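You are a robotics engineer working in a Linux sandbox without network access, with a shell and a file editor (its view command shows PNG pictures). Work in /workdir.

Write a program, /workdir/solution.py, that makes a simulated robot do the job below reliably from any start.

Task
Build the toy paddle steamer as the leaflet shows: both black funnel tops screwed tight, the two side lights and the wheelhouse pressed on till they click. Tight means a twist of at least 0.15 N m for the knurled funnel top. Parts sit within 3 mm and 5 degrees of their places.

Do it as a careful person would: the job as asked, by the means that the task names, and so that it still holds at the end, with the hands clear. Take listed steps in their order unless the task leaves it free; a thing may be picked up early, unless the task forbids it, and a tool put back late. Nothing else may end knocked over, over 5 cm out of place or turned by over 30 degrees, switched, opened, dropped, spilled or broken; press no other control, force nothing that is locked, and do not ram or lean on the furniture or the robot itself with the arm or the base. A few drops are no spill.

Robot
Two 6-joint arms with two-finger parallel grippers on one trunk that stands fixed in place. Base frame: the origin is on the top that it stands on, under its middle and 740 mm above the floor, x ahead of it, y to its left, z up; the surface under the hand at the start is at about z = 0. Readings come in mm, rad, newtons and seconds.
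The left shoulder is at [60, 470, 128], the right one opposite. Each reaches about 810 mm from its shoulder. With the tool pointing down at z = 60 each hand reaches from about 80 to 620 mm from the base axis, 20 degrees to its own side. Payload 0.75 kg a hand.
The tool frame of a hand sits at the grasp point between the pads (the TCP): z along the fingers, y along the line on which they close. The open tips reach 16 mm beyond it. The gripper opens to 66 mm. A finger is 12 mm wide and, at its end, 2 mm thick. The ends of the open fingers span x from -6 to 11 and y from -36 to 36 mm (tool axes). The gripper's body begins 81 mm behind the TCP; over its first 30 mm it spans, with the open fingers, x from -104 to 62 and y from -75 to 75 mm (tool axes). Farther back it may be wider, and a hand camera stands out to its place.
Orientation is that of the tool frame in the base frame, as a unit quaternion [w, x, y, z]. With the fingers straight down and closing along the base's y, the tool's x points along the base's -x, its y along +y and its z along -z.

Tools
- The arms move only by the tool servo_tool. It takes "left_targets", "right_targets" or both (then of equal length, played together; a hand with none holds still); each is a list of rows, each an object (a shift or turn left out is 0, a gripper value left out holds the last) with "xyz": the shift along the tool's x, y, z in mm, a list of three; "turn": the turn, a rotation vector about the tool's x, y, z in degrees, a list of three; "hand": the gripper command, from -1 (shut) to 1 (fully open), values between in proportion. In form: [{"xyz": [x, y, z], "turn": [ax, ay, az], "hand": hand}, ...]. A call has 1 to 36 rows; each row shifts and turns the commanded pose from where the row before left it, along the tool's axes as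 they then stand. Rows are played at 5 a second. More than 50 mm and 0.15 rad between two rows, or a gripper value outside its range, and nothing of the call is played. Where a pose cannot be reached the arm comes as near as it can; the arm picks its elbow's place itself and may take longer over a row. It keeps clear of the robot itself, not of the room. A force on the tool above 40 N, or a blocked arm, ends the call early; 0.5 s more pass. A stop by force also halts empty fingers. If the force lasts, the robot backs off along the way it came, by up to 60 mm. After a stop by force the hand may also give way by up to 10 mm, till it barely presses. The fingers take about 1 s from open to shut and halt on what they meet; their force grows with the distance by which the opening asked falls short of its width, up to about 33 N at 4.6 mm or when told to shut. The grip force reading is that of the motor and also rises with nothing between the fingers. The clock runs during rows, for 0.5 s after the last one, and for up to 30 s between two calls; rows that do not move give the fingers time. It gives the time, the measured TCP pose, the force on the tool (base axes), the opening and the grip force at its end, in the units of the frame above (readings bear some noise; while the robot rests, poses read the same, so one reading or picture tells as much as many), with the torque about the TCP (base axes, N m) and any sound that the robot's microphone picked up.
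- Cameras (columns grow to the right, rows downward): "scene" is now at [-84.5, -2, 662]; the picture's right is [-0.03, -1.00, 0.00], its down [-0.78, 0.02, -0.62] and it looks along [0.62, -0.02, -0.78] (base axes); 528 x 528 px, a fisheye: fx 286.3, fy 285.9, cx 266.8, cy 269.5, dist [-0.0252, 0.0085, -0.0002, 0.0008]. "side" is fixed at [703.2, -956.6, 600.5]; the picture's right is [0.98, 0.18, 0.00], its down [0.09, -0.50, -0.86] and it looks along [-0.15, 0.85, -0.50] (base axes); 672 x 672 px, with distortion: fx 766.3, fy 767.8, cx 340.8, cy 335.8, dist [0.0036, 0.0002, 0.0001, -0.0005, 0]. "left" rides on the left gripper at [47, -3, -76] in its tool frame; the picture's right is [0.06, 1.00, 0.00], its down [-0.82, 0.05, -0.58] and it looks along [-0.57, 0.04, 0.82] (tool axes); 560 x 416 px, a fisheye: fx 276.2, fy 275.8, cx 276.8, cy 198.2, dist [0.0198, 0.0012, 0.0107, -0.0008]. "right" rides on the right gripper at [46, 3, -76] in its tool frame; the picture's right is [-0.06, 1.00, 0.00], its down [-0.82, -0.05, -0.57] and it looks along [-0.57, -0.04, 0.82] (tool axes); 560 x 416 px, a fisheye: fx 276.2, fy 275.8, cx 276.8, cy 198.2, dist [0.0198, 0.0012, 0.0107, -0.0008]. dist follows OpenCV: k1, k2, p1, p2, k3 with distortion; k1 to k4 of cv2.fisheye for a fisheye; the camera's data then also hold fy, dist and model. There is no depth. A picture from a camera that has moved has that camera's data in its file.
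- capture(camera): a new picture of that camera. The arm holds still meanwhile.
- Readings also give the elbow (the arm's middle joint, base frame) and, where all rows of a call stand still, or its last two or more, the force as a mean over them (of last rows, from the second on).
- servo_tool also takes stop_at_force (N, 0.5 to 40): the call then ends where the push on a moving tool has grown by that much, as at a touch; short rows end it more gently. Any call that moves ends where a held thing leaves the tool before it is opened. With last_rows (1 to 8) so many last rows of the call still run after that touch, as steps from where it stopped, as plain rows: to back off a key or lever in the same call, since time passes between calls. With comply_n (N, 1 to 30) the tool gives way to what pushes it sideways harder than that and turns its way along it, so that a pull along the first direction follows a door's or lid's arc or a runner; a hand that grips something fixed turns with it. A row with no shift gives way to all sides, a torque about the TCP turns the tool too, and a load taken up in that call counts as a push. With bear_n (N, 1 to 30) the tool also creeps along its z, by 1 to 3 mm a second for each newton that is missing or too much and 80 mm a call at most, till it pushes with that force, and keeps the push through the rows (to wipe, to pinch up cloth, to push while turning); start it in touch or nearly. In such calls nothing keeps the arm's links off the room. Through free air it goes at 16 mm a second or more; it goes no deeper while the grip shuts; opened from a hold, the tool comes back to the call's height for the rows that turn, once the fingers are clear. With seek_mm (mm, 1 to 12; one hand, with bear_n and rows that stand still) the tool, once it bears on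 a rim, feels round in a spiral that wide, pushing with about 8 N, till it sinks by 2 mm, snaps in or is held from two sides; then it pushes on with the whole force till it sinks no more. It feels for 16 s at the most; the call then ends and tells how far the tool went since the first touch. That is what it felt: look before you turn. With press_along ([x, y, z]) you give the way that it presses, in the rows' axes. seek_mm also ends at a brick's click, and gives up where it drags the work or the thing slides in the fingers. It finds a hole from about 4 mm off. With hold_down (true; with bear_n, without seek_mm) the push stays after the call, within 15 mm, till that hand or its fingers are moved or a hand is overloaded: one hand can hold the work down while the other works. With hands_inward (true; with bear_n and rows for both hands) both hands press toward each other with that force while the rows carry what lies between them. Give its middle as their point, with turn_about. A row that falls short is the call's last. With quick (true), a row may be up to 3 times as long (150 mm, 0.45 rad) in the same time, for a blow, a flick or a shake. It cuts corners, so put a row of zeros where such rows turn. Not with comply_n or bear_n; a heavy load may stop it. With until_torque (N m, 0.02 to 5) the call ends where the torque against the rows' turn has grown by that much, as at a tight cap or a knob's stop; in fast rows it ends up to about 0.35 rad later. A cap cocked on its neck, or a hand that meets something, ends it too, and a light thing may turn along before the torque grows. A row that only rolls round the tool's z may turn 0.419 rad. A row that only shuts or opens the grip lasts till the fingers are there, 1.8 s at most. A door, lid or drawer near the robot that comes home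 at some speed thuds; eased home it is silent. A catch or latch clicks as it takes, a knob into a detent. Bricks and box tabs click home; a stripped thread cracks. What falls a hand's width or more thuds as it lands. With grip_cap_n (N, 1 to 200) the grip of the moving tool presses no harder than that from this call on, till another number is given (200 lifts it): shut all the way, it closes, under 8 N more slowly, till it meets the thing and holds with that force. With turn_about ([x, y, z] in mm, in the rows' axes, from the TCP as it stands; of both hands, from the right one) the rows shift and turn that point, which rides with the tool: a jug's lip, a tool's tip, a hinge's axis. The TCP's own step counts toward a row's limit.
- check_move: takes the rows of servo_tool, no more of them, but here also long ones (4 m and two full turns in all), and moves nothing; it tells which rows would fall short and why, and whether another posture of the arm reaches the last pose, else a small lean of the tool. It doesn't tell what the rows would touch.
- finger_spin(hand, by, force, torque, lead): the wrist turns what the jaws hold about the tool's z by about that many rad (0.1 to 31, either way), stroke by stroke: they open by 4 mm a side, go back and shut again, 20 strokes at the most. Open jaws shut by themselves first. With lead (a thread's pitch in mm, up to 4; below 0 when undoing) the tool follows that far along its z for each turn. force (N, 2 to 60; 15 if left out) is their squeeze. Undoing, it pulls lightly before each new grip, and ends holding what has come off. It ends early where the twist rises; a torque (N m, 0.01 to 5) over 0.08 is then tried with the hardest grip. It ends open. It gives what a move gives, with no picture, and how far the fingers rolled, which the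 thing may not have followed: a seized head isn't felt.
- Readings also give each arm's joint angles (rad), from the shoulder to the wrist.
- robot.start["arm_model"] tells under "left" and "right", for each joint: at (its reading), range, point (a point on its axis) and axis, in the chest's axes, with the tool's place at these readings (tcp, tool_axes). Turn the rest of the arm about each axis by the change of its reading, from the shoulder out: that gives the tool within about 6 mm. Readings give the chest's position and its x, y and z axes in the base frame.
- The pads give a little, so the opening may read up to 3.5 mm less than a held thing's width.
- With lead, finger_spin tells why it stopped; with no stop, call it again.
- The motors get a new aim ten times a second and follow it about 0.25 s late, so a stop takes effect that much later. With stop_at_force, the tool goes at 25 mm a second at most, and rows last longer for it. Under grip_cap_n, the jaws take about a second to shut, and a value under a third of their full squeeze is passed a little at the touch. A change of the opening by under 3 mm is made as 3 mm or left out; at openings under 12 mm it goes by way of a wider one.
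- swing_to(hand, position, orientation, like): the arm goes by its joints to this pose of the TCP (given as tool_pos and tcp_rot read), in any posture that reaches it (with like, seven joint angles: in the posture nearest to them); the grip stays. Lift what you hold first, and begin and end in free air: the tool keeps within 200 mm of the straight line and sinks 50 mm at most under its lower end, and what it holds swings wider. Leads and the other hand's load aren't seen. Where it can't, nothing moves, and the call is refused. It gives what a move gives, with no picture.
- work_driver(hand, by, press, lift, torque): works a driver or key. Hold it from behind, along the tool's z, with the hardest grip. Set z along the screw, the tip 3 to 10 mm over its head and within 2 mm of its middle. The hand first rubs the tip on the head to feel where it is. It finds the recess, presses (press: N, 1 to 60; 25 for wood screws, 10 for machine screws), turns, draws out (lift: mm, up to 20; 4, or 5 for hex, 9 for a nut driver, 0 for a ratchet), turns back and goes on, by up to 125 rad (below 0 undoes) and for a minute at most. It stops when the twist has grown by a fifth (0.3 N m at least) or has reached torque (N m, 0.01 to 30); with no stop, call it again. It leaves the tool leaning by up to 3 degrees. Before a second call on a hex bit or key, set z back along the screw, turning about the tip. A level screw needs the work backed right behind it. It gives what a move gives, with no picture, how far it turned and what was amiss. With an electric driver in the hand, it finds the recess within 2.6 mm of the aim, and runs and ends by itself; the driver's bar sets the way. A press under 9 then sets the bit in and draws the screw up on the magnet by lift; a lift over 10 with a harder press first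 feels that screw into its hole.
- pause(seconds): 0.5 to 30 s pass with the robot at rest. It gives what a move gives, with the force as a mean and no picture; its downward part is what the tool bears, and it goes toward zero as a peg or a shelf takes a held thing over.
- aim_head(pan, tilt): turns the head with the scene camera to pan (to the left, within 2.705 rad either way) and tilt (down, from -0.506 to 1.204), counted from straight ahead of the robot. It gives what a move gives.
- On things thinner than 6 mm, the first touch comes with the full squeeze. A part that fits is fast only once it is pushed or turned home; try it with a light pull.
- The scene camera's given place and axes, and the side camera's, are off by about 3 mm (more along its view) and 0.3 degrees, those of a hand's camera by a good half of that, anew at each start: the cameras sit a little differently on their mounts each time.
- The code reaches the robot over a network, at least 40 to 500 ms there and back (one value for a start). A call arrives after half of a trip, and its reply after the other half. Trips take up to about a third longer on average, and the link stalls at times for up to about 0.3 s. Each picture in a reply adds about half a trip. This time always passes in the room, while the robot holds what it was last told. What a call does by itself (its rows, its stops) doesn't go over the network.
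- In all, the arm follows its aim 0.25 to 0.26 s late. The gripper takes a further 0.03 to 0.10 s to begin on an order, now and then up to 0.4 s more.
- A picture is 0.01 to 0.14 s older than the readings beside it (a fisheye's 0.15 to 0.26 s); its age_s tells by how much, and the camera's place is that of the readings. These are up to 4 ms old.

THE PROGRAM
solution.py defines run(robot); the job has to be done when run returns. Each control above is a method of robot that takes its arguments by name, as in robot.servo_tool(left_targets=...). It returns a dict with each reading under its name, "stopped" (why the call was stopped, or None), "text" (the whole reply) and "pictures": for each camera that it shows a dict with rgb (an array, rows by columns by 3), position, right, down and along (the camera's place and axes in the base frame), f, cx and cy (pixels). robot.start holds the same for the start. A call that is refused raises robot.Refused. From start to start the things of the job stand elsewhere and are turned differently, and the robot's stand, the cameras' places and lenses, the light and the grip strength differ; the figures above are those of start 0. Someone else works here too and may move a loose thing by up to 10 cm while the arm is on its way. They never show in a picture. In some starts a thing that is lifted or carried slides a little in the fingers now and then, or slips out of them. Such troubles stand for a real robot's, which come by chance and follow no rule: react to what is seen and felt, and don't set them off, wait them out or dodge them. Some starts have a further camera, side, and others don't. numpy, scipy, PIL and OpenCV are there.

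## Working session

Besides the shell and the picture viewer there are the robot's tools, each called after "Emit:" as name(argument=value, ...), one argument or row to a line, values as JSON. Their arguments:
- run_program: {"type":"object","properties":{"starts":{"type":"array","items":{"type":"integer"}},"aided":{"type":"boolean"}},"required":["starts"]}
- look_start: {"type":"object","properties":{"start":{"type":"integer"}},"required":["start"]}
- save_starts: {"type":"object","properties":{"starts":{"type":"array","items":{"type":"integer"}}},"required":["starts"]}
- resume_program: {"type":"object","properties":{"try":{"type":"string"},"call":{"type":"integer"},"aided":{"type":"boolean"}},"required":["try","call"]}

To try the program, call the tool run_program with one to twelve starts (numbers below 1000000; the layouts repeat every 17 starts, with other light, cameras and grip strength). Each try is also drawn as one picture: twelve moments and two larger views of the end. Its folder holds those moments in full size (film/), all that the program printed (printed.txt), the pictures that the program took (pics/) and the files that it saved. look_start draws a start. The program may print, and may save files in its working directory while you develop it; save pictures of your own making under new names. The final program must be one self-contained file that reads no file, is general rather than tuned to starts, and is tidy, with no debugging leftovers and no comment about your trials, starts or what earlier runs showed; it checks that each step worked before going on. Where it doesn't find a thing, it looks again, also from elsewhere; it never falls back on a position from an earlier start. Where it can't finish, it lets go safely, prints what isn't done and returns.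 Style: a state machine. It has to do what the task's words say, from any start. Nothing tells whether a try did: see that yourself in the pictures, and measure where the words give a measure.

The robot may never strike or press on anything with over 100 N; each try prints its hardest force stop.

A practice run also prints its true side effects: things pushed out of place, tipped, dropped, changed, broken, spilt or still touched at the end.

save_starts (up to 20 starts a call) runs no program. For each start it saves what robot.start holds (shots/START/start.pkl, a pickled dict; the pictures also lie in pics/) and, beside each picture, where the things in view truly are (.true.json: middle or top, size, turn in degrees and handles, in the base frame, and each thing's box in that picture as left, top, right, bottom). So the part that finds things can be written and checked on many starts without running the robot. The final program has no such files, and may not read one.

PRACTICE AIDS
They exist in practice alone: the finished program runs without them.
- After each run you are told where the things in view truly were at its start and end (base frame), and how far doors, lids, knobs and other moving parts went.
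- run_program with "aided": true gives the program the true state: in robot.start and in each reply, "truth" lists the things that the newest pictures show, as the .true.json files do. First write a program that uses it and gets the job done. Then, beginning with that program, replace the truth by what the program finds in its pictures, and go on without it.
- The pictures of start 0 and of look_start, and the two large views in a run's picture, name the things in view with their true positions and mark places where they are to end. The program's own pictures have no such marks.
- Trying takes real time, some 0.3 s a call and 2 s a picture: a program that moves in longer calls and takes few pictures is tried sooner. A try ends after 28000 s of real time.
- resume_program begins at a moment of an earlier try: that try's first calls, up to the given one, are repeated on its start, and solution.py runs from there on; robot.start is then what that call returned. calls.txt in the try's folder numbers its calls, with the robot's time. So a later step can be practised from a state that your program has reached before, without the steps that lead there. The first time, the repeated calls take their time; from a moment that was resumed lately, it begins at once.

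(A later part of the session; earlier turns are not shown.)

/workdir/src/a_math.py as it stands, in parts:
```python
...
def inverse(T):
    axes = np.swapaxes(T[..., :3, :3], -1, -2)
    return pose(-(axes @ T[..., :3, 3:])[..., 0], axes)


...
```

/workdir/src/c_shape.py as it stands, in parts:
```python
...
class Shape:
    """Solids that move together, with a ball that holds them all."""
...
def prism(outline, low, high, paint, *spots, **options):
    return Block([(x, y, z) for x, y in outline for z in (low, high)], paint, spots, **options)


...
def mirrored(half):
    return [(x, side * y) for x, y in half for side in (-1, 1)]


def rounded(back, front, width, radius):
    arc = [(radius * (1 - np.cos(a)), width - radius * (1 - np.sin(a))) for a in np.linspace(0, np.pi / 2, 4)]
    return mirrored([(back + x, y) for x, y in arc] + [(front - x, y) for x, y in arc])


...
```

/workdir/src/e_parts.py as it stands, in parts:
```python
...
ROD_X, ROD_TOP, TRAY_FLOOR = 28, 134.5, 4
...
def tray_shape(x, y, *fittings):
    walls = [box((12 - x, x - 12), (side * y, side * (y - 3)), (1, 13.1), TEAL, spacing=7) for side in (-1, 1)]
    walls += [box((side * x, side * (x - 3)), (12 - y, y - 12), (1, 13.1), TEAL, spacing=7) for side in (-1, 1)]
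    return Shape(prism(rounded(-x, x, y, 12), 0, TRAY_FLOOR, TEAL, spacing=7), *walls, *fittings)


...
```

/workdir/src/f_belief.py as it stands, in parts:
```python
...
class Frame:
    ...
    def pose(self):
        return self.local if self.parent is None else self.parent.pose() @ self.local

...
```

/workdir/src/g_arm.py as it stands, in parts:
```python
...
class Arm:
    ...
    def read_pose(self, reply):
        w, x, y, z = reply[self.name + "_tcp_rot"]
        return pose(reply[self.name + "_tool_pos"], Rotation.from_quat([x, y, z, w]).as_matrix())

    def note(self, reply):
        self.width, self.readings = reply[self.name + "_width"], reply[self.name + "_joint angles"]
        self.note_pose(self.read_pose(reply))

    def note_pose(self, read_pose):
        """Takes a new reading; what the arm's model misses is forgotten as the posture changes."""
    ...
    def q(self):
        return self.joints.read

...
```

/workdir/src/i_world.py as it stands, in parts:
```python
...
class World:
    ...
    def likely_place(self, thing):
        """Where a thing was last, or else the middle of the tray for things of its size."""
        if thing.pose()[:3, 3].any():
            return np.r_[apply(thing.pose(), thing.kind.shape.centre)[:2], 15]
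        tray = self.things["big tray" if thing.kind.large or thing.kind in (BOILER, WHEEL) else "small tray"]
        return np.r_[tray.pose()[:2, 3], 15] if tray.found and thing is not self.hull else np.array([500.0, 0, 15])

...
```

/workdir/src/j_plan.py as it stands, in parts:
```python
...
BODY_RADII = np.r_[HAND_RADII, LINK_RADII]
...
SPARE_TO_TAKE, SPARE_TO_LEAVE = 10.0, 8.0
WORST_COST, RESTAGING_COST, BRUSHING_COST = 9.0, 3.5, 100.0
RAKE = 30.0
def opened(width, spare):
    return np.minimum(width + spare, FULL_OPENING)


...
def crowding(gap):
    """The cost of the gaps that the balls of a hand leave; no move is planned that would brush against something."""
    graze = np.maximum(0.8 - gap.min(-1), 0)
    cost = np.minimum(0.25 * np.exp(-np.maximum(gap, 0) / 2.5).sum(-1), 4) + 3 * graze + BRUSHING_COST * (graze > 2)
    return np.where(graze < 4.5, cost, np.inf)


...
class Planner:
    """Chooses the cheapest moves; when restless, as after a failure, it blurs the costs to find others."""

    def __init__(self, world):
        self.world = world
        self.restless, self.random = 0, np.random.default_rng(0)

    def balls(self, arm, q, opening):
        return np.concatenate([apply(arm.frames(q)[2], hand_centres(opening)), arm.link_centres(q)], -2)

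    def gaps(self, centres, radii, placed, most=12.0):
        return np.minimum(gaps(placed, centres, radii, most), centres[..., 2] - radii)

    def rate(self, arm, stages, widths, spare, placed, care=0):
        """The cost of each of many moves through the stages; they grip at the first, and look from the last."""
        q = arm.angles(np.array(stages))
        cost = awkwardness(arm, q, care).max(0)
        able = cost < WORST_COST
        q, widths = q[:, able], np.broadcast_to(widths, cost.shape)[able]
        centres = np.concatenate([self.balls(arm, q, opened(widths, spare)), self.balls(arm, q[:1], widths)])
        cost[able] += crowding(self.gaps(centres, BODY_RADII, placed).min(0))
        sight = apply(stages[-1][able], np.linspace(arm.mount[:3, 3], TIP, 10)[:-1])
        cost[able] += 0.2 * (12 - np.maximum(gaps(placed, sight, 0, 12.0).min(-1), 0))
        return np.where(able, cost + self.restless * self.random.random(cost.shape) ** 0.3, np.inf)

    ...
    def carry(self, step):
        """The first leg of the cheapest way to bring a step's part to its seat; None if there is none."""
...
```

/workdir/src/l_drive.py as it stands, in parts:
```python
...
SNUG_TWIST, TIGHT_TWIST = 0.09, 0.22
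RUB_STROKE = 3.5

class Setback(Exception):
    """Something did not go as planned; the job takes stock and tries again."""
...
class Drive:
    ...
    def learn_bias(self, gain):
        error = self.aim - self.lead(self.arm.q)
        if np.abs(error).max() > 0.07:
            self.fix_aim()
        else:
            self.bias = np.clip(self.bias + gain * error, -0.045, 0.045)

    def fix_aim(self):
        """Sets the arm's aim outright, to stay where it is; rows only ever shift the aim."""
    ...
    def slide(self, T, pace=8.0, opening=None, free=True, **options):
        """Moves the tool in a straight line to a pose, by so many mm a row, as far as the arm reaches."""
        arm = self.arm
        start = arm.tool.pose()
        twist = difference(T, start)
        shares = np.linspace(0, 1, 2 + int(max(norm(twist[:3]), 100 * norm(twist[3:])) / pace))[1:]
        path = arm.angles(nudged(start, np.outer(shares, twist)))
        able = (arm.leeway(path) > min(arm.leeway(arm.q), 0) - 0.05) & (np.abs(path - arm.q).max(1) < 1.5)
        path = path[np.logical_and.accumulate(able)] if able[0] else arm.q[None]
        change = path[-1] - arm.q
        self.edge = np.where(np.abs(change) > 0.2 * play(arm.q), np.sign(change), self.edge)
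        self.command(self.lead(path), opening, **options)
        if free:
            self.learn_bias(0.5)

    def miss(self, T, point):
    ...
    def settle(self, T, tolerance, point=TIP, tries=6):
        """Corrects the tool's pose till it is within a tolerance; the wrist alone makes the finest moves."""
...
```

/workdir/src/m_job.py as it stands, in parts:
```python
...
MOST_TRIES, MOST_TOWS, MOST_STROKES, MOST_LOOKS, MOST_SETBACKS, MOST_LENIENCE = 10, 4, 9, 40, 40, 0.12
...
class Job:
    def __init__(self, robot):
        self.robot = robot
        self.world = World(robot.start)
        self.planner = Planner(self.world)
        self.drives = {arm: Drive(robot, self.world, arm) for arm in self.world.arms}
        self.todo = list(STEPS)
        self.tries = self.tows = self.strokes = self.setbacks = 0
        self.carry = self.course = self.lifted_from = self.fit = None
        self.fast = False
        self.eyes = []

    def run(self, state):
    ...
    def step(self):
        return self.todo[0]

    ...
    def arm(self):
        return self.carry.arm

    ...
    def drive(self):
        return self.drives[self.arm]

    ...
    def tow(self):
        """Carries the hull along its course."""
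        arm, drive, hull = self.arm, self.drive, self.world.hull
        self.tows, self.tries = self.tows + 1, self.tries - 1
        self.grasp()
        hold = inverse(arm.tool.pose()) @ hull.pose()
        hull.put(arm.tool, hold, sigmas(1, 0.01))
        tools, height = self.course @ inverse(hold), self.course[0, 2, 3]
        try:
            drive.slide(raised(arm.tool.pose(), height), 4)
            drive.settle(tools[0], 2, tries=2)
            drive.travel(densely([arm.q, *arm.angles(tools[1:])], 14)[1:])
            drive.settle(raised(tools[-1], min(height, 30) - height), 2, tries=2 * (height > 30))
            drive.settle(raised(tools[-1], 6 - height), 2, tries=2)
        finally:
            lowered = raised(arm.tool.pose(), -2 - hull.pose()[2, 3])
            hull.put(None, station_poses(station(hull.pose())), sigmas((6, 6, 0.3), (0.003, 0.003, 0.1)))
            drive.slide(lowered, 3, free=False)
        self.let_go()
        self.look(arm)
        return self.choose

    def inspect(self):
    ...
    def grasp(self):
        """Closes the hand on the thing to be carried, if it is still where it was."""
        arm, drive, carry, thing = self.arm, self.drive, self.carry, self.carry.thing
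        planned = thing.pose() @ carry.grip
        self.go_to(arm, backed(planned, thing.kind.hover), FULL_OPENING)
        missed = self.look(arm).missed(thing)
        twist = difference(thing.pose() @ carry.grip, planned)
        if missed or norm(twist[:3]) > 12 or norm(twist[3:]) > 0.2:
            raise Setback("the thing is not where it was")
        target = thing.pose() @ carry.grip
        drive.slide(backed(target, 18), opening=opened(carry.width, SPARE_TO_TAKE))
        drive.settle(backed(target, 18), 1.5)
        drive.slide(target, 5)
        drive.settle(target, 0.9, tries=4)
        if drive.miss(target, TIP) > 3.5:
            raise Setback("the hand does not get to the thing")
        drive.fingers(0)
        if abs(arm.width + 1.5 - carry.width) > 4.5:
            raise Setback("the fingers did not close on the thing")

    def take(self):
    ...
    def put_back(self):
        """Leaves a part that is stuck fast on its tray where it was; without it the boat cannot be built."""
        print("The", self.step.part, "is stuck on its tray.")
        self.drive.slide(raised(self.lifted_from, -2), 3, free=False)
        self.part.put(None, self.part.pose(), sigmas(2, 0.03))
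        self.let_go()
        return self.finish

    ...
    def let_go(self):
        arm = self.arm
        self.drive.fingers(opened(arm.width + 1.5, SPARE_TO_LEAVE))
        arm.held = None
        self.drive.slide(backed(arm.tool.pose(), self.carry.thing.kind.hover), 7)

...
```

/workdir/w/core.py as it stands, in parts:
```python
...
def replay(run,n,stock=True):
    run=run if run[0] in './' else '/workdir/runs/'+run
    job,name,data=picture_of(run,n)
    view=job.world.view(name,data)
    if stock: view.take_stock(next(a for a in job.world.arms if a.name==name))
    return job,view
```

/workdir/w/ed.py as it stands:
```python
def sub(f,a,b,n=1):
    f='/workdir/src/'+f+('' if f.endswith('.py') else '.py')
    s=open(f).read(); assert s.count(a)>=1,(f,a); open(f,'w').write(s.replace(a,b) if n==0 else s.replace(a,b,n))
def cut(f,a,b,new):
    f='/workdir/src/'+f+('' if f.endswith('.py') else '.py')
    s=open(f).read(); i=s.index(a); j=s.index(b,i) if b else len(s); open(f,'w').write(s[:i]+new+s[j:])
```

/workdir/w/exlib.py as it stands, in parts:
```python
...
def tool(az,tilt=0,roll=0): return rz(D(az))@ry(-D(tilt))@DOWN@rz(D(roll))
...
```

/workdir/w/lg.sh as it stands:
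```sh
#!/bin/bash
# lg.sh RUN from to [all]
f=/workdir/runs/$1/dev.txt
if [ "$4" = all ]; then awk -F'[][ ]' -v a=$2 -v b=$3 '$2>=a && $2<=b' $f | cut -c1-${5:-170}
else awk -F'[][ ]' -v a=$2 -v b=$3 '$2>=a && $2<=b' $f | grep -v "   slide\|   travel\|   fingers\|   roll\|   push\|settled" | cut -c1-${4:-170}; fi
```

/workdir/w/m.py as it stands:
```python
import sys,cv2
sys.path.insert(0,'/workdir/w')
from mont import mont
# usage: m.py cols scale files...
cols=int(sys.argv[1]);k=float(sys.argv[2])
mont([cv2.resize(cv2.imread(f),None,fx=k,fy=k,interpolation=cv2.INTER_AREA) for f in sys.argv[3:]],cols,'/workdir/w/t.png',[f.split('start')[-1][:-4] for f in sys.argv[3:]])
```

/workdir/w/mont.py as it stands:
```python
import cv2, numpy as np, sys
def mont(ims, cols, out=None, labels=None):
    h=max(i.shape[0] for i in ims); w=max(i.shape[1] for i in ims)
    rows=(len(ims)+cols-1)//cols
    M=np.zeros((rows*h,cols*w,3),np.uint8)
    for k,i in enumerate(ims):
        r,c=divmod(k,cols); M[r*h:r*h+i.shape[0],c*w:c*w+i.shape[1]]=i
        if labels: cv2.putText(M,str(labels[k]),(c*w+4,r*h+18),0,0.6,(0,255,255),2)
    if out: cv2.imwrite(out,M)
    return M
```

```bash
cd /workdir/w; cat > e60.py <<'EOF'
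from ed import *
# 1 intermediate opening, shunned grips
sub('j_plan','''        centres = np.concatenate([self.balls(arm, q, opened(widths, spare)), self.balls(arm, q[:1], widths)])
        cost[able] += crowding(self.gaps(centres, BODY_RADII, placed).min(0))
''','''        closing = [self.balls(arm, q[:1], opened(widths, share * spare)) for share in (0, 0.5)]
        centres = np.concatenate([self.balls(arm, q, opened(widths, spare))] + closing)
        cost[able] += crowding(self.gaps(centres, BODY_RADII, placed).min(0))
        for T in self.shunned:
            unlike = np.abs(inverse(T) @ stages[0] - np.eye(4))
            cost += SHUNNING_COST * (unlike[..., 2, 2] < 0.04) * (unlike[..., 0, 1] < 0.2) * (unlike[..., :3, 3].max(-1) < 10)
''')
sub('j_plan','''    """Chooses the cheapest moves; when restless, as after a failure, it blurs the costs to find others."""
''','''    """Chooses the cheapest moves.

    It shuns tool poses at which a grip has failed; when restless, it also blurs the costs to find other moves.
    """
''')
sub('j_plan','''        self.restless, self.random = 0, np.random.default_rng(0)
''','''        self.shunned, self.restless, self.random = [], 0, np.random.default_rng(0)
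''')
sub('j_plan','WORST_COST, RESTAGING_COST, BRUSHING_COST = 9.0, 3.5, 100.0','WORST_COST, RESTAGING_COST, SHUNNING_COST, BRUSHING_COST = 9.0, 3.5, 6.0, 100.0')
# 2 tray corners
sub('e_parts','''    return Shape(prism(rounded(-x, x, y, 12), 0, TRAY_FLOOR, TEAL, spacing=7), *walls, *fittings)
''','''    corner = np.array([x, y]) - [(0, 12), (3, 12), (3.5, 3.5), (12, 3), (12, 0)]
    walls += [prism(corner * sides, 1, 13.1, TEAL, spacing=7) for sides in mirrored([(-1, 1), (1, 1)])]
    return Shape(prism(rounded(-x, x, y, 12), 0, TRAY_FLOOR, TEAL, spacing=7), *walls, *fittings)
''')
# 3, 4 grasp
sub('m_job','''        drive.slide(target, 5)
        drive.settle(target, 0.9, tries=4)
''','''        self.planner.shunned.append(target)
        drive.slide(target, 5)
        drive.settle(target, 0.9, tries=4)
''')
sub('m_job','''        if abs(arm.width + 1.5 - carry.width) > 4.5:
            raise Setback("the fingers did not close on the thing")
''','''        if abs(arm.width + 1.3 - carry.width) > 2.2:
            raise Setback("the fingers did not close on the thing alone")
        self.planner.shunned.pop()
''')
sub('m_job','''                self.eyes = []
                return self.choose''','''                self.eyes, self.planner.shunned = [], []
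                return self.choose''')
sub('g_arm','''        self.note_pose(self.read_pose(reply))

''','''        self.force = reply[self.name + "_ft_force"]
        self.note_pose(self.read_pose(reply))

''')
sub('l_drive','''        if free:
            self.learn_bias(0.5)
''','''        if free and arm.force[2] > LANDING_FORCE and arm.tool.pose()[2, 3] > T[2, 3] + 5:
            self.fix_aim()
            raise Setback("the hand has landed on something")
        if free:
            self.learn_bias(0.5)
''')
sub('l_drive','RUB_STROKE = 3.5','RUB_STROKE, LANDING_FORCE = 3.5, 13')
# 6 put_back
sub('m_job','''        """Leaves a part that is stuck fast on its tray where it was; without it the boat cannot be built."""
        print("The", self.step.part, "is stuck on its tray.")
''','''        """Leaves a part where it was, as its tray has come along with it."""
        self.tries += MOST_TRIES // 2
''')
sub('m_job','''        self.let_go()
        return self.finish

    def bring''','''        self.let_go()
        return self.choose

    def bring''')
EOF
python e60.py; python t42.py | cut -c1-220
```

```text
('boiler', 28.0) 37 [-1.6 -1.6 -1.5 -1.4 -1.3] []
('cabin', 46.4) 33 [-1.5 -1.4 -1.2 -1.  -1. ] []
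('captain', 16.5) 1 [-1.2 -1.2 -1.2 -1.2 -1.2] []
('captain', 18.5) 26 [-1.1 -1.1 -1.  -0.7 -0.7] []
('deck', 58.4) 33 [-1.4 -1.3 -0.9 -0.7 -0.7] []
('funnel', 23.6) 65 [-1.8 -1.6 -1.  -0.7 -0.7] []
('hull', 9.1) 107 [-2.3 -2.1 -0.7 -0.5 -0.5] []
('light', 16.0) 139 [-16.   -1.6  -1.2  -1.    2.3] [(2.3, '027_start42'), (-16.0, '027_start55'), (-16.0, '027_start55')]
('light', 22.8) 7 [-0.7 -0.7 -0.6 -0.4 -0.4] []
('mast', 17.6) 17 [-1.2 -1.2 -1.  -0.8 -0.8] []
('mast', 18.0) 10 [-1.5 -1.5 -1.4 -1.2 -1.2] []
('ring', 34.0) 27 [-2.2 -2.1 -1.5 -0.6 -0.5] []
('roof', 56.0) 30 [-1.2 -1.2 -1.1 -0.8 -0.7] []
('sailor', 16.5) 8 [-1.2 -1.2 -1.1 -1.1 -1.1] []
('sailor', 18.5) 20 [-1.1 -1.1 -0.9 -0.7 -0.7] []
('top', 28.5) 63 [-1.6 -1.5 -0.9 -0.5 -0.3] []
('wheel', 46.0) 35 [-1.6 -1.3 -0.6 -0.4 -0.4] []
('wheelhouse', 32.8) 27 [-2.  -1.9 -1.6 -1.3 -1.3] []
5468 [ 0.2     3.8    17.233  20.3665 39.5   ]
(np.float64(10.1), np.float64(1.3), np.float64(-1.4), 'INSERT', '021_start17', '441')
(np.float64(15.8), np.float64(0.8), np.float64(-1.3), 'INSERT', '021_start17', '463')
(np.float64(9.0), np.float64(1.2), np.float64(-6.8), 'INSERT', '021_start17', '482')
(np.float64(8.6), np.float64(1.0), np.float64(-1.0), 'INSERT', '021_start17', '506')
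(np.float64(9.6), np.float64(0.9), np.float64(-1.1), 'INSERT', '021_start17', '547')
(np.float64(10.0), np.float64(-2.0), np.float64(-2.3), 'INSERT', '021_start17', '651')
(np.float64(9.8), np.float64(-2.2), np.float64(-1.6), 'INSERT', '021_start17', '671')
(np.float64(8.6), np.float64(7.5), np.float64(-7.7), 'TOW', '021_start21', '49')
(np.float64(9.3), np.float64(8.0), np.float64(-14.3), 'SET_DOWN', '021_start22', '175')
(np.float64(9.9), np.float64(4.4), np.float64(-4.5), 'TAKE', '021_start22', '210')
(np.float64(9.7), np.float64(4.2), np.float64(-4.6), 'INSERT', '021_start22', '236')
(np.float64(13.2), np.float64(0.4), np.float64(-0.1), 'INSERT', '021_start22', '255')
(np.float64(11.1), np.float64(3.9), np.float64(-3.6), 'INSERT', '021_start22', '261')
(np.float64(16.7), np.float64(-1.4), np.float64(1.3), 'INSERT', '021_start22', '281')
(np.float64(12.2), np.float64(-1.1), np.float64(1.6), 'INSERT', '021_start22', '290')
(np.float64(17.7), np.float64(2.1), np.float64(-2.4), 'INSERT', '021_start22', '294')
(np.float64(17.7), np.float64(-2.6), np.float64(2.7), 'INSERT', '021_start22', '314')
(np.float64(17.3), np.float64(-3.0), np.float64(2.9), 'INSERT', '021_start22', '324')
(np.float64(14.9), np.float64(0.6), np.float64(-0.4), 'INSERT', '021_start22', '331')
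(np.float64(16.8), np.float64(-2.5), np.float64(2.6), 'INSERT', '021_start22', '342')
(np.float64(16.3), np.float64(-2.0), np.float64(2.4), 'INSERT', '021_start22', '352')
(np.float64(18.4), np.float64(-1.6), np.float64(2.1), 'INSERT', '021_start22', '367')
(np.float64(13.5), np.float64(-1.8), np.float64(2.0), 'INSERT', '021_start22', '377')
(np.float64(21.0), np.float64(1.8), np.float64(-1.5), 'INSERT', '021_start22', '390')
(np.float64(15.0), np.float64(2.1), np.float64(-1.5), 'INSERT', '021_start22', '405')
(np.float64(20.1), np.float64(1.6), np.float64(-1.6), 'INSERT', '021_start22', '417')
(np.float64(18.4), np.float64(-2.1), np.float64(-5.9), 'SET_DOWN', '021_start22', '429')
(np.float64(9.5), np.float64(4.3), np.float64(-22.0), 'SET_DOWN', '026_start34', '181')
(np.float64(10.6), np.float64(2.7), np.float64(-3.6), 'INSERT', '026_start35', '489')
(np.float64(10.1), np.float64(8.9), np.float64(-16.9), 'TAKE', '026_start38', '151')
(np.float64(28.1), np.float64(20.8), np.float64(-26.2), 'SET_DOWN', '027_start42', '195')
(np.float64(36.6), np.float64(22.1), np.float64(-23.5), 'SET_DOWN', '027_start42', '221')
(np.float64(38.7), np.float64(22.6), np.float64(-23.5), 'SET_DOWN', '027_start42', '234')
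(np.float64(39.5), np.float64(24.5), np.float64(-25.5), 'SET_DOWN', '027_start42', '259')
(np.float64(11.9), np.float64(5.8), np.float64(-17.8), 'TAKE', '027_start42', '568')
(np.float64(8.7), np.float64(8.7), np.float64(-12.8), 'TAKE', '027_start42', '945')
(np.float64(10.4), np.float64(4.5), np.float64(-4.3), 'TAKE', '027_start45', '132')
(np.float64(8.7), np.float64(0.6), np.float64(-2.8), 'INSERT', '027_start46', '298')
(np.float64(14.1), np.float64(7.8), np.float64(-18.0), 'TAKE', '027_start55', '181')
(np.float64(16.1), np.float64(7.6), np.float64(-14.9), 'TAKE', '027_start55', '196')
(np.float64(15.3), np.float64(11.9), np.float64(-15.2), 'TAKE', '027_start55', '229')
(np.float64(12.1), np.float64(10.1), np.float64(-15.6), 'TAKE', '027_start55', '245')
```

```bash
cd /workdir/w; grep -n "smalltr:0\.[012][0-9]!\|bigtray:0\.[012][0-9]!" ../runs/027_start46/dev.txt | cut -c1-160 | head -40; cat ../runs/027_start46/printed.txt
```

```text
21:[29 82]   look v007 left hull:0.72 smalltr:0.00! captain:0.78 redligh:0.91 aftfunn:0.77 greenli:0.96 sailor:0.53 afttop:0.94 foretop:0.94 +['aft funnel', 'af
349:[343 705]   look v057 left hull:0.73 paddlew:0.23! boiler:0.54 forefun:0.23! redligh:0.82 smalltr:0.00!
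498:[468 955]   look v079 left hull:0.65 roof:0.39 deck:0.17! paddlew:0.36! bigtray:0.15!
512:[482 981]   look v080 left hull:0.76 roof:0.34! deck:0.21! aftfunn:0.44 sailor:0.15! captain:0.27! afttop:0.39! foretop:0.38! smalltr:0.00! -['sailor']
516:[485 992]   look v081 left hull:0.51 roof:0.59 deck:0.09! cabin:0.00! wheelho:0.52 aftfunn:0.53 afttop:0.34! captain:0.29! foretop:0.39! liferin:0.53 greenl
520:[488 998]   look v082 left hull:0.26! roof:0.66 cabin:0.08! deck:0.07! aftfunn:0.40 greenli:0.42 captain:0.38! foretop:0.39! liferin:0.38! smalltr:0.00!
527:[494 1009]   look v083 left hull:0.33 deck:0.08! cabin:0.00! aftfunn:0.48 greenli:0.40! captain:0.37! smalltr:0.00!
530:[497 1016]   look v084 left hull:0.60 aftfunn:0.63 liferin:0.66 bigtray:0.14! smalltr:0.00!
534:[501 1022]   look v085 left hull:0.59 aftfunn:0.66 liferin:0.62 bigtray:0.12! smalltr:0.00!
546:[510 1036]   look v086 left hull:0.51 paddlew:0.36! aftfunn:0.75 liferin:0.60 bigtray:0.07! smalltr:0.00!
551:[513 1046]   look v087 left hull:0.54 deck:0.44 cabin:0.00! roof:0.67 mast:0.38 paddlew:0.11! aftfunn:0.53 forefun:0.70 wheelho:0.52 greenli:0.72 liferin:0.
555:[516 1053]   look v088 left hull:0.58 deck:0.29! cabin:0.05! roof:0.42 forefun:0.72 paddlew:0.09! greenli:0.68 redligh:0.42! aftfunn:0.49! smalltr:0.10! big
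562:[525 1067]   look v089 left hull:0.67 deck:0.20! cabin:0.00! roof:0.56 forefun:0.58 redligh:0.42! smalltr:0.14!
565:[528 1074]   look v090 left hull:0.56 roof:0.78 forefun:0.75 paddlew:0.33! afttop:0.39! liferin:0.66 redligh:0.83 greenli:0.56 captain:0.31! bigtray:0.50 sm
584:[543 1101]   look v091 left hull:0.60 roof:0.76 paddlew:0.28! aftfunn:0.77 forefun:0.85 afttop:0.38! liferin:0.66 greenli:0.52 redligh:0.86 bigtray:0.41 sma
592:[546 1111]   look v092 left hull:0.60 paddlew:0.35! aftfunn:0.82 forefun:0.84 afttop:0.39! captain:0.36! foretop:0.39! redligh:0.72 greenli:0.48! smalltr:0.
606:[557 1133]   look v093 left hull:0.65 paddlew:0.43! aftfunn:0.81 forefun:0.83 afttop:0.38! captain:0.38! liferin:0.65 redligh:0.75 greenli:0.42! smalltr:0.0
610:[560 1140]   look v094 left afttop:0.25! foretop:0.38! liferin:0.59 captain:0.35! smalltr:0.10!
614:[563 1147]   look v095 left mast:0.56 afttop:0.37! wheelho:0.46 liferin:0.55 captain:0.45 foretop:0.38! smalltr:0.09!
618:[566 1156]   look v096 left hull:0.78 deck:0.33! afttop:0.36 captain:0.47 liferin:0.51 greenli:0.63 smalltr:0.34 bigtray:0.10!
622:[569 1163]   look v097 left afttop:0.48 foretop:0.34! captain:0.47 liferin:0.51 smalltr:0.20!
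629:[575 1174]   look v098 left afttop:0.55 captain:0.52 foretop:0.38! smalltr:0.26!
632:[578 1182]   look v099 left hull:0.62 afttop:0.80 paddlew:0.36! aftfunn:0.63 forefun:0.85 liferin:0.71 bigtray:0.43 smalltr:0.07!
664:[608 1229]   look v101 left hull:0.72 deck:0.50 roof:0.47 afttop:0.72 aftfunn:0.31! forefun:0.89 mast:0.47 liferin:0.47 greenli:0.62 smalltr:0.22!
679:[622 1254]   look v102 left deck:0.53 hull:0.76 roof:0.47 afttop:0.68 aftfunn:0.30! forefun:0.90 mast:0.44! liferin:0.47 greenli:0.64 smalltr:0.25!
700:[641 1284]   look v103 left hull:0.81 deck:0.54 roof:0.47 afttop:0.69 aftfunn:0.32! forefun:0.89 mast:0.43! liferin:0.42 greenli:0.72 smalltr:0.25!
724:[662 1312]   look v104 left hull:0.68 roof:0.52 deck:0.47 paddlew:0.43 afttop:0.50 forefun:0.80 aftfunn:0.77 captain:0.47 wheelho:0.61 greenli:0.43! foretop
762:[696 1374]   look v109 left hull:0.83 deck:0.62 roof:0.73 foretop:0.76 forefun:0.26! afttop:0.80 liferin:0.67 smalltr:0.24! sailor:0.51 +['sailor']
setback 390 take cabin the thing is not where it was
t 1755 calls 923 pics 145 real 4332 left 0
```

```bash
cd /workdir/w; ls ../runs/027_start46 | grep -v "^[svw][0-9]" ; ./lg.sh 027_start46 385 490 130 | head -50; python m.py 2 0.5 ../runs/027_start46/v079.jpg ../runs/027_start46/v081.jpg ../runs/027_start46/v085.jpg ../runs/027_start46/v095.jpg
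```

```text
calls.pkl
calls.txt
dev.txt
film
film.png
pics
printed.txt
solution.py
[387 790]   look v064 right cabin:0.86 roof:0.79 bigtray:0.50
[387 790]   plan cabin right cost 6.5 lean 30 griptilt 30 w 46.4 at [ 642. -356.   35.] stop None 2.3s
[387 790] TAKE cabin try 1.0 h -39.1 [421.1 -28.1  89.5]
[390 799]   FLIPPED cabin
[390 799]   look v065 right cabin:0.83 roof:0.76 bigtray:0.78
[390 799] SETBACK the thing is not where it was
[390 799] RECOVER cabin try 1.0 h -38.4 [421.1 -28.1  89.5]
[390 799] CHOOSE cabin try 1.0 h -38.4 [421.1 -28.1  89.5]
[390 799] INSPECT cabin try 2.0 h -38.4 [421.1 -28.1  89.5]
[393 806]   look v066 right cabin:0.82 roof:0.77 bigtray:0.44
[393 806]   plan cabin right cost 2.5 lean 20 griptilt 20 w 46.4 at [ 628. -317.   39.] stop None 0.1s
[393 806] TAKE cabin try 2.0 h -38.5 [421.1 -28.1  89.5]
[396 814]   look v067 right cabin:0.83 hull:0.63 roof:0.72 deck:0.36! mast:0.40! aftfunn:0.49 bigtray:0.55 smalltr:0.51
[403 824]   look v068 right cabin:0.69 hull:0.64 roof:0.68 mast:0.48 aftfunn:0.60 bigtray:0.65 smalltr:0.62
[403 824] INSERT cabin try 2.0 h -13.8 [421.3 -28.   89.5]
[405 831]   peek [-60.    0.5   0.2   0.    0.   17.1]
[408 835]   look v069 right cabin:0.65 hull:0.71 deck:0.83 aftfunn:0.45! sailor:0.66 greenli:0.74 liferin:0.60 smalltr:0.57
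[411 840]   look v070 right cabin:0.65 mast:0.48 forefun:0.74 smalltr:0.88
[415 845]   look v071 right cabin:0.64 mast:0.46 forefun:0.71 wheelho:0.60 smalltr:0.85
[423 860]     rub 0 moved [ -1.8  -4.8 -14.4] F [-10.6  -9.2  -3.9]
[423 860]   coax from 81.1 True h 66.7 xy [-1.4 -3.9]
[427 866]   lower from 92.8 to 0.0 True h 0.4 xy [-0.1  0.1]
[427 866] RELEASE cabin try 2.0 h 0.4 [421.1 -27.7  89.5]
[429 871] VERIFY cabin try 2.0 h 0.0 [421.1 -27.7  89.5]
[431 872]   look v072 right hull:0.72 cabin:0.82 mast:0.57 aftfunn:0.55 forefun:0.74 redligh:0.61 greenli:0.72 sailor:0.58 captain
[431 872]   seated True [0.3 0.4 0.1] 0.4
[431 872] CHOOSE roof try 0.0 h -67.7 [421.4 -27.8  89.3]
[431 872] INSPECT roof try 1.0 h -67.7 [421.4 -27.8  89.3]
[434 882]   look v073 right roof:0.77 bigtray:0.60
[434 882]   plan roof right cost 2.2 lean 26 griptilt 20 w 56.0 at [ 551. -419.   29.] stop None 0.3s
[434 882] TAKE roof try 1.0 h -67.7 [421.4 -27.7  89.3]
[437 888]   look v074 right roof:0.71 bigtray:0.49
[444 899]   look v075 right roof:0.66 bigtray:0.33!
[444 899] INSERT roof try 1.0 h -44.9 [421.4 -27.7  89.3]
[446 909]   peek [ 40.   -0.5  -0.1   0.    0.  -34.2]
[449 913]   look v076 right roof:0.74 hull:0.78 deck:0.68 cabin:0.88 forefun:0.68 redligh:0.66 captain:0.67 smalltr:0.77
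[452 917]   look v077 right roof:0.74 mast:0.50 forefun:0.70 sailor:0.65 wheelho:0.66 captain:0.69 smalltr:0.62
[458 930]     rub 0 moved [ -0.3  -3.4 -13.1] F [2.8 4.4 1.2]
[458 930]   coax from 46.7 True h 33.5 xy [ 0.  -2.1]
[460 933]   lower from 58.3 to 0.0 True h -0.5 xy [-0.3 -0.6]
[460 933] RELEASE roof try 1.0 h -0.5 [421.3 -27.8  89.3]
[462 938] VERIFY roof try 1.0 h 0.0 [421.3 -27.8  89.3]
[464 939]   look v078 right hull:0.80 roof:0.85 mast:0.57 aftfunn:0.57 forefun:0.70 redligh:0.64 greenli:0.77 sailor:0.58 wheelho:
[464 939]   seated True [ 0.1 -0.2  0.3] 0.6
[464 939] CHOOSE aft funnel try 0.0 h -84.6 [421.2 -28.   89.9]
[464 939]   course 16.0 (10, [array([421., -28.,  90.]), array([409.,  68., 126.])]) cost 18.6 now 39.1 1.8s
[464 939]   course 60.0 (9, [array([421., -28.,  90.]), array([409.,  68., 126.])]) cost 24.1 now 39.1 1.8s
[464 939]   towing hull left cost 1.7 lean 20 griptilt 20 w 9.1 at [421.  -0. 106.] stop None (10, [array([421., -28.,  90.]), arr
[464 939] TOW aft funnel try 1.0 h -84.6 [421.2 -28.   89.9]
[468 955]   look v079 left hull:0.65 roof:0.39 deck:0.17! paddlew:0.36! bigtray:0.15!
```

View /workdir/w/t.png

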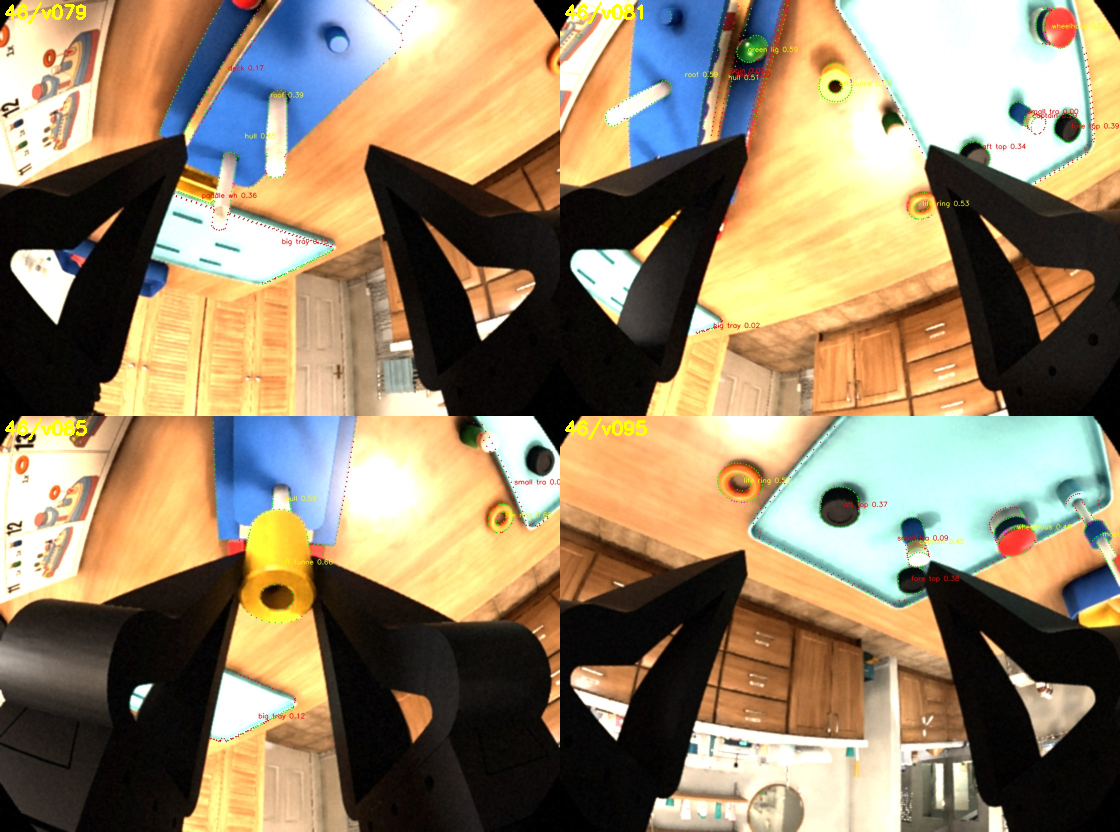

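```bash
cd /workdir/w; cat ../src/d_edges.py; cat reg.py regcmp.py t45.py
```

```text
# ---------------------------------------------------------------------------
# Edges: where a model says they are, and where the picture has them
# ---------------------------------------------------------------------------

class Outline:
    """The visible edge points of the first of the placed shapes, with the paint on either side."""

    def __init__(self, picture, camera, placed, spacing, side=1.6):
        shape, T = placed[0]
        self.picture = picture
        eye = camera[:3, 3]
        found = [solid.edges(apply(inverse(T), eye)) for solid in shape.solids]
        rows = np.vstack([rows[seen] for rows, seen in found])
        owner = np.concatenate([np.full(seen.sum(), n) for n, (_, seen) in enumerate(found)])
        self.points, self.tangents = rows[:, :3], rows[:, 3:]
        self.move(inverse(camera) @ T)
        keep = np.flatnonzero(picture.inside(self.pixels))
        direction = heading(self.across[keep]) % np.pi // 0.8
        cells = (self.pixels[keep] // spacing) @ [4, 4000] + direction
        keep = keep[np.unique(cells, return_index=True)[1]] if spacing > 3 else keep
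        pixels, across = self.pixels[keep], self.across[keep]
        probes = picture.rays(np.vstack([pixels - side * across, pixels + side * across]))
        hits = Hits(placed, eye, probes @ camera[:3, :3].T)
        depth, paint, rise, body, solid = (
            v.reshape(2, -1) for v in (hits.depth, hits.paint, hits.rise, hits.body, hits.solid))
        own = (body == 0) & (solid == owner[keep])
        distance = np.linalg.norm(self.seen_at[keep], axis=1)
        hidden = (depth < distance - np.where(own, 12, 2.5)).any(0) | (paint == UNSEEN).any(0)
        shaded = own.all(0) & (np.abs(rise[0] - rise[1]) > 0.7) & (paint[0] > UNSEEN)
        useful = own.any(0) & ~hidden & ((paint[0] != paint[1]) | shaded) & (paint.max(0) > UNSEEN)
        cells = (pixels // spacing) @ [400, 400000] + paint.T @ [1, 20]
        chosen = np.flatnonzero(useful)[np.unique(cells[useful], return_index=True)[1]]
        self.rows = keep[chosen]
        self.points, self.tangents = self.points[self.rows], self.tangents[self.rows]
        self.paint, self.own = paint[:, chosen], body[:, chosen] == 0
        self.step = np.where(self.paint[0] == self.paint[1], np.sign(rise[1] - rise[0])[chosen], 0)
        self.move(inverse(camera) @ T)

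    def __len__(self):
        return len(self.points)

    def move(self, in_camera):
        """Projects the points anew, for another pose of the shape in the camera's frame."""
        self.seen_at = apply(in_camera, self.points)
        self.pixels = self.picture.project(self.seen_at)
        run = self.picture.project(self.seen_at + 0.1 * self.tangents @ in_camera[:3, :3].T) - self.pixels
        self.across = unit(run[:, ::-1] * [1, -1])

    def slopes(self):
        """Pixels across each edge for one mm along each axis of the camera."""
        moved = self.picture.project(self.seen_at + 0.01 * np.eye(3)[:, None])
        return ((moved - self.pixels) * self.across).sum(2).T * 100

    def agreement(self, pixels, *sides):
        """How well the paints on both sides fit, for edges at pixels (..., point, 2), at the best of some distances."""
        fit = 1.0
        for a, b in ((0, 1), (1, 0)):
            at = pixels + (a - b) * np.reshape(sides, (-1,) + (1,) * pixels.ndim) * self.across
            match = self.picture.matches(self.paint[a], at)
            unlike = 1 - self.picture.matches(self.paint[b], at)
            known = self.paint[a] > UNSEEN
            background = np.maximum(match, (0.4 + 0.5 * self.picture.matches(SHADOW, at)) * unlike)
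            other = np.where(self.own[a] | (self.paint[a] == self.paint[b]), match, background)
            fit = fit * np.where(known, other, np.where(self.paint[a] == HOLE, 0.6 + 0.4 * unlike, unlike)).max(0)
        return fit

    def measure(self, reach):
        """Offsets of the picture's edges along the normals, how sure each is, and whether it is lit."""
        steps = np.arange(-reach - 1.5, reach + 1.6, 0.5)
        line = self.pixels + steps[:, None, None] * self.across
        run = self.across[:, ::-1] * [0.8, -0.8]
        strip = sum(self.picture.colours(line + k * run) for k in (-1, 0, 1)) / 3
        change = strip[2:] - strip[:-2]
        strength = np.linalg.norm(change, axis=2) / np.sqrt(np.abs(strip[1:-1].max(2)) + 0.15)
        darker_hole = (self.paint[0] == HOLE) * 1.0 - (self.paint[1] == HOLE)
        wanted = np.where(np.maximum(*self.paint) == WHITE, self.step + darker_hole, self.step)
        before, middle, after = strength[:-2], strength[1:-1], strength[2:]
        peak = (middle > before) & (middle >= after) & (change[1:-1].sum(2) * wanted >= 0)
        offsets = steps[2:-2, None] + 0.25 * (before - after) / np.minimum(before - 2 * middle + after, -1e-9)
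        sure = peak * middle ** 2 / (middle ** 2 + 0.06 ** 2) * self.agreement(line[2:-2], 2.0, 3.5)
        best = (sure * np.exp(-0.5 * (steps[2:-2, None] / reach) ** 2)).argmax(0)
        column = np.arange(len(self))
        sure = sure[best, column]
        lit = np.maximum(np.clip(strip.max((0, 2)) / 0.12 - 0.6, 0, 1), sure)
        return np.where(sure > 0.15, offsets[best, column], 0), np.where(sure > 0.15, sure, 0), lit
# reg.py OUT : replays a sample of looks and stores the fits
import os;os.environ['OPENBLAS_NUM_THREADS']='1'
from core import *
import sys,re
out={}
part=int(sys.argv[2])
runs=sorted(glob.glob('/workdir/runs/021_*'))
extra={'021_start21':[34],'021_start18':list(range(112,142,2)),'021_start30':[38,39,46,50]}
for run in runs[part::2]:
    ns=[int(m.group(1)) for l in open(run+'/dev.txt') for m in [re.search(r'look v(\d+)',l)] if m]
    if 'start22' in run or 'start17' in run: ns=ns[:30]
    for n in sorted(set(ns[3::9]+extra.get(os.path.basename(run),[]))):
        try: job,v=replay(run,n)
        except Exception as e: print(run,n,repr(e));continue
        out[os.path.basename(run),n]={t.name:(v.fits[t].score if t in v.fits else -1,v.saw(t),t.found,inverse(v.camera.pose())@t.pose(),v.fits[t].count if t in v.fits else 0) for t in job.world.things.values()}
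pickle.dump(out,open(f'reg_{sys.argv[1]}_{part}.pkl','wb'))
import pickle,sys,numpy as np,collections
L=lambda n:{**pickle.load(open(f'reg_{n}_0.pkl','rb')),**pickle.load(open(f'reg_{n}_1.pkl','rb'))}
A,B=L(sys.argv[1]),L(sys.argv[2]);S=collections.defaultdict(list)
for k in A:
    for n,a in A[k].items():
        b=B[k][n];d=np.linalg.norm(a[3][:3,3]-b[3][:3,3])
        if a[4]>22 and b[4]>22: S[n].append((a[0],b[0],a[1],b[1],d))
        if a[2]!=b[2] or (d>3 and a[2] and (a[1] or b[1]) and np.linalg.norm(a[3][:3,3])<260 and 'tray' not in n): print(k,n,'found',a[2],b[2],'score %.2f %.2f d %.1f'%(a[0],b[0],d))
for n,s in S.items():
    s=np.array(s,float);print('%-13s n %3d score %.2f -> %.2f  p10 %.2f -> %.2f good %3d -> %3d  d50 %.2f'%(n,len(s),*s[:,:2].mean(0),*np.percentile(s[:,:2],10,axis=0),*s[:,2:4].sum(0),np.median(s[:,4])))
from core import *
import sys
for n in (86,84,42):
    job,v=replay('027_start55',n);th=job.world.things['aft funnel'];f=v.fits[th];o=f.outline
    print(n,f.score,f.count,job.world.gains['left'])
    hsv=cv2.cvtColor(v.picture.rgb,cv2.COLOR_RGB2HSV)
    for k in range(0,len(o),5):
        s=0 if o.own[0,k] and o.paint[0,k]==YELLOW else 1;at=(o.pixels[k]+(2*s-1)*2.5*o.across[k]).round().astype(int)
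        if n==86: print(o.pixels[k].round(),o.paint[:,k],'sure %.2f'%f.sure[k],'mis %.1f'%f.misfit[k],hsv[at[1],at[0]],v.picture.raw[at[1],at[0]])
```

```bash
cd /workdir/w; python t45.py | head -30; cat > t46.py <<'EOF'
from core import *
import sys
for run,n,name in (('027_start46',81,'small tray'),('027_start46',95,'small tray'),('027_start46',79,'big tray')):
    job,v=replay(run,n);th=job.world.things[name];f=v.fits[th];o=f.outline
    print(n,f.score,f.count,job.world.gains['left'])
    hsv=cv2.cvtColor(v.picture.rgb,cv2.COLOR_RGB2HSV)
    for k in range(0,len(o),len(o)//7):
        s=0 if o.own[0,k] else 1;at=(o.pixels[k]+(2*s-1)*2.5*o.across[k]).round().astype(int)
        print(o.pixels[k].round(),o.paint[:,k],'sure %.2f'%f.sure[k],'mis %.1f'%f.misfit[k],hsv[at[1],at[0]],v.picture.raw[at[1],at[0]])
EOF
python t46.py
```

```text
86 0.255956914555022 55.0 (array([0.87, 0.94, 0.96]), 8)
[272.  88.] [4 7] sure 0.79 mis 0.2 [54.74  0.52  0.27] [0.31 0.28 0.13]
[289.  89.] [4 7] sure 0.00 mis 0.0 [61.04  0.45  0.32] [0.36 0.34 0.18]
[262.  97.] [3 7] sure 0.21 mis 0.4 [66.83  0.33  0.36] [0.4  0.38 0.25]
[257. 120.] [3 7] sure 0.38 mis 0.2 [49.65  0.64  0.7 ] [0.81 0.66 0.26]
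[257. 122.] [3 7] sure 0.38 mis -0.2 [48.66  0.64  0.68] [0.79 0.64 0.25]
[271. 126.] [7 1] sure 0.77 mis 0.1 [50.89  0.54  0.75] [0.87 0.74 0.36]
[292. 130.] [7 1] sure 0.00 mis 0.0 [52.43  0.36  0.82] [0.95 0.83 0.55]
[306. 134.] [4 7] sure 0.00 mis 0.0 [52.95  0.35  0.82] [0.95 0.84 0.55]
[288. 137.] [7 1] sure 0.00 mis -0.0 [51.66  0.39  0.8 ] [0.92 0.8  0.51]
[265. 146.] [3 7] sure 0.34 mis -0.1 [51.08  0.53  0.75] [0.87 0.74 0.36]
[272. 150.] [3 7] sure 0.21 mis 0.4 [51.3   0.49  0.76] [0.88 0.75 0.4 ]
84 0.30011887233748835 46.0 (array([0.88, 0.95, 0.98]), 8)
42 0.29299342916906473 79.0 (array([0.87, 0.93, 0.96]), 8)
81 0.0 87.0 (array([1.9 , 1.64, 1.42]), 8)
[276.   4.] [4 3] sure 0.00 mis 0.0 [159.19   0.28   0.99] [0.38 0.61 0.63]
[522.  47.] [4 4] sure 0.00 mis 0.0 [171.28   0.41   0.65] [0.2  0.4  0.43]
[322.  80.] [4 3] sure 0.00 mis 0.0 [164.68   0.29   0.94] [0.35 0.58 0.61]
[532. 102.] [3 4] sure 0.00 mis 0.0 [163.54   0.31   0.82] [0.3  0.5  0.53]
[533. 123.] [3 4] sure 0.00 mis 0.0 [150.98   0.23   0.9 ] [0.37 0.55 0.57]
[531. 144.] [4 4] sure 0.00 mis 0.0 [36.13  0.36  1.26] [0.66 0.66 0.57]
[517. 159.] [4 3] sure 0.00 mis 0.0 [166.04   0.35   0.74] [0.25 0.45 0.48]
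[490. 175.] [4 3] sure 0.00 mis 0.0 [161.8    0.3    0.84] [0.31 0.52 0.54]
95 0.09814372634466086 166.0 (array([1.51, 1.35, 1.22]), 8)
[277.   9.] [4 4] sure 0.00 mis -0.0 [170.83   0.33   0.73] [0.32 0.54 0.57]
[500.  66.] [3 4] sure 0.38 mis 0.8 [179.06   0.53   0.36] [0.11 0.27 0.29]
[515.  79.] [4 4] sure 0.00 mis 0.0 [171.77   0.29   0.97] [0.46 0.72 0.76]
[193. 102.] [4 3] sure 0.00 mis 0.1 [155.94   0.2    1.01] [0.53 0.75 0.76]
[201. 125.] [4 3] sure 0.25 mis -0.2 [176.99   0.39   0.62] [0.25 0.46 0.5 ]
[427. 149.] [4 4] sure 0.00 mis 0.0 [177.54   0.43   0.52] [0.2  0.39 0.42]
[308. 175.] [4 4] sure 0.00 mis -0.0 [134.     0.13   0.87] [0.5  0.64 0.64]
[343. 189.] [4 4] sure 0.00 mis -0.0 [83.1   0.15  0.74] [0.46 0.55 0.52]
79 0.13534084667421475 138.0 (array([1.72, 1.5 , 1.32]), 8)
[336. 242.] [3 4] sure 0.00 mis -0.0 [43.12  0.31  0.61] [0.36 0.37 0.32]
[155. 258.] [3 4] sure 0.00 mis -0.0 [168.99   0.31   0.84] [0.34 0.56 0.6 ]
[174. 264.] [4 3] sure 0.00 mis 0.0 [161.87   0.27   0.79] [0.33 0.53 0.55]
[189. 268.] [4 3] sure 0.00 mis 0.0 [164.6    0.29   0.81] [0.33 0.54 0.57]
[289. 271.] [0 4] sure 0.16 mis -0.5 [175.02   0.32   1.15] [0.46 0.77 0.85]
[226. 277.] [3 4] sure 0.00 mis -0.0 [166.32   0.29   0.9 ] [0.37 0.6  0.64]
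[239. 280.] [4 3] sure 0.00 mis 0.0 [164.76   0.31   0.93] [0.38 0.62 0.65]
[259. 284.] [0 4] sure 0.00 mis -0.0 [168.28   0.29   0.82] [0.34 0.55 0.59]
```

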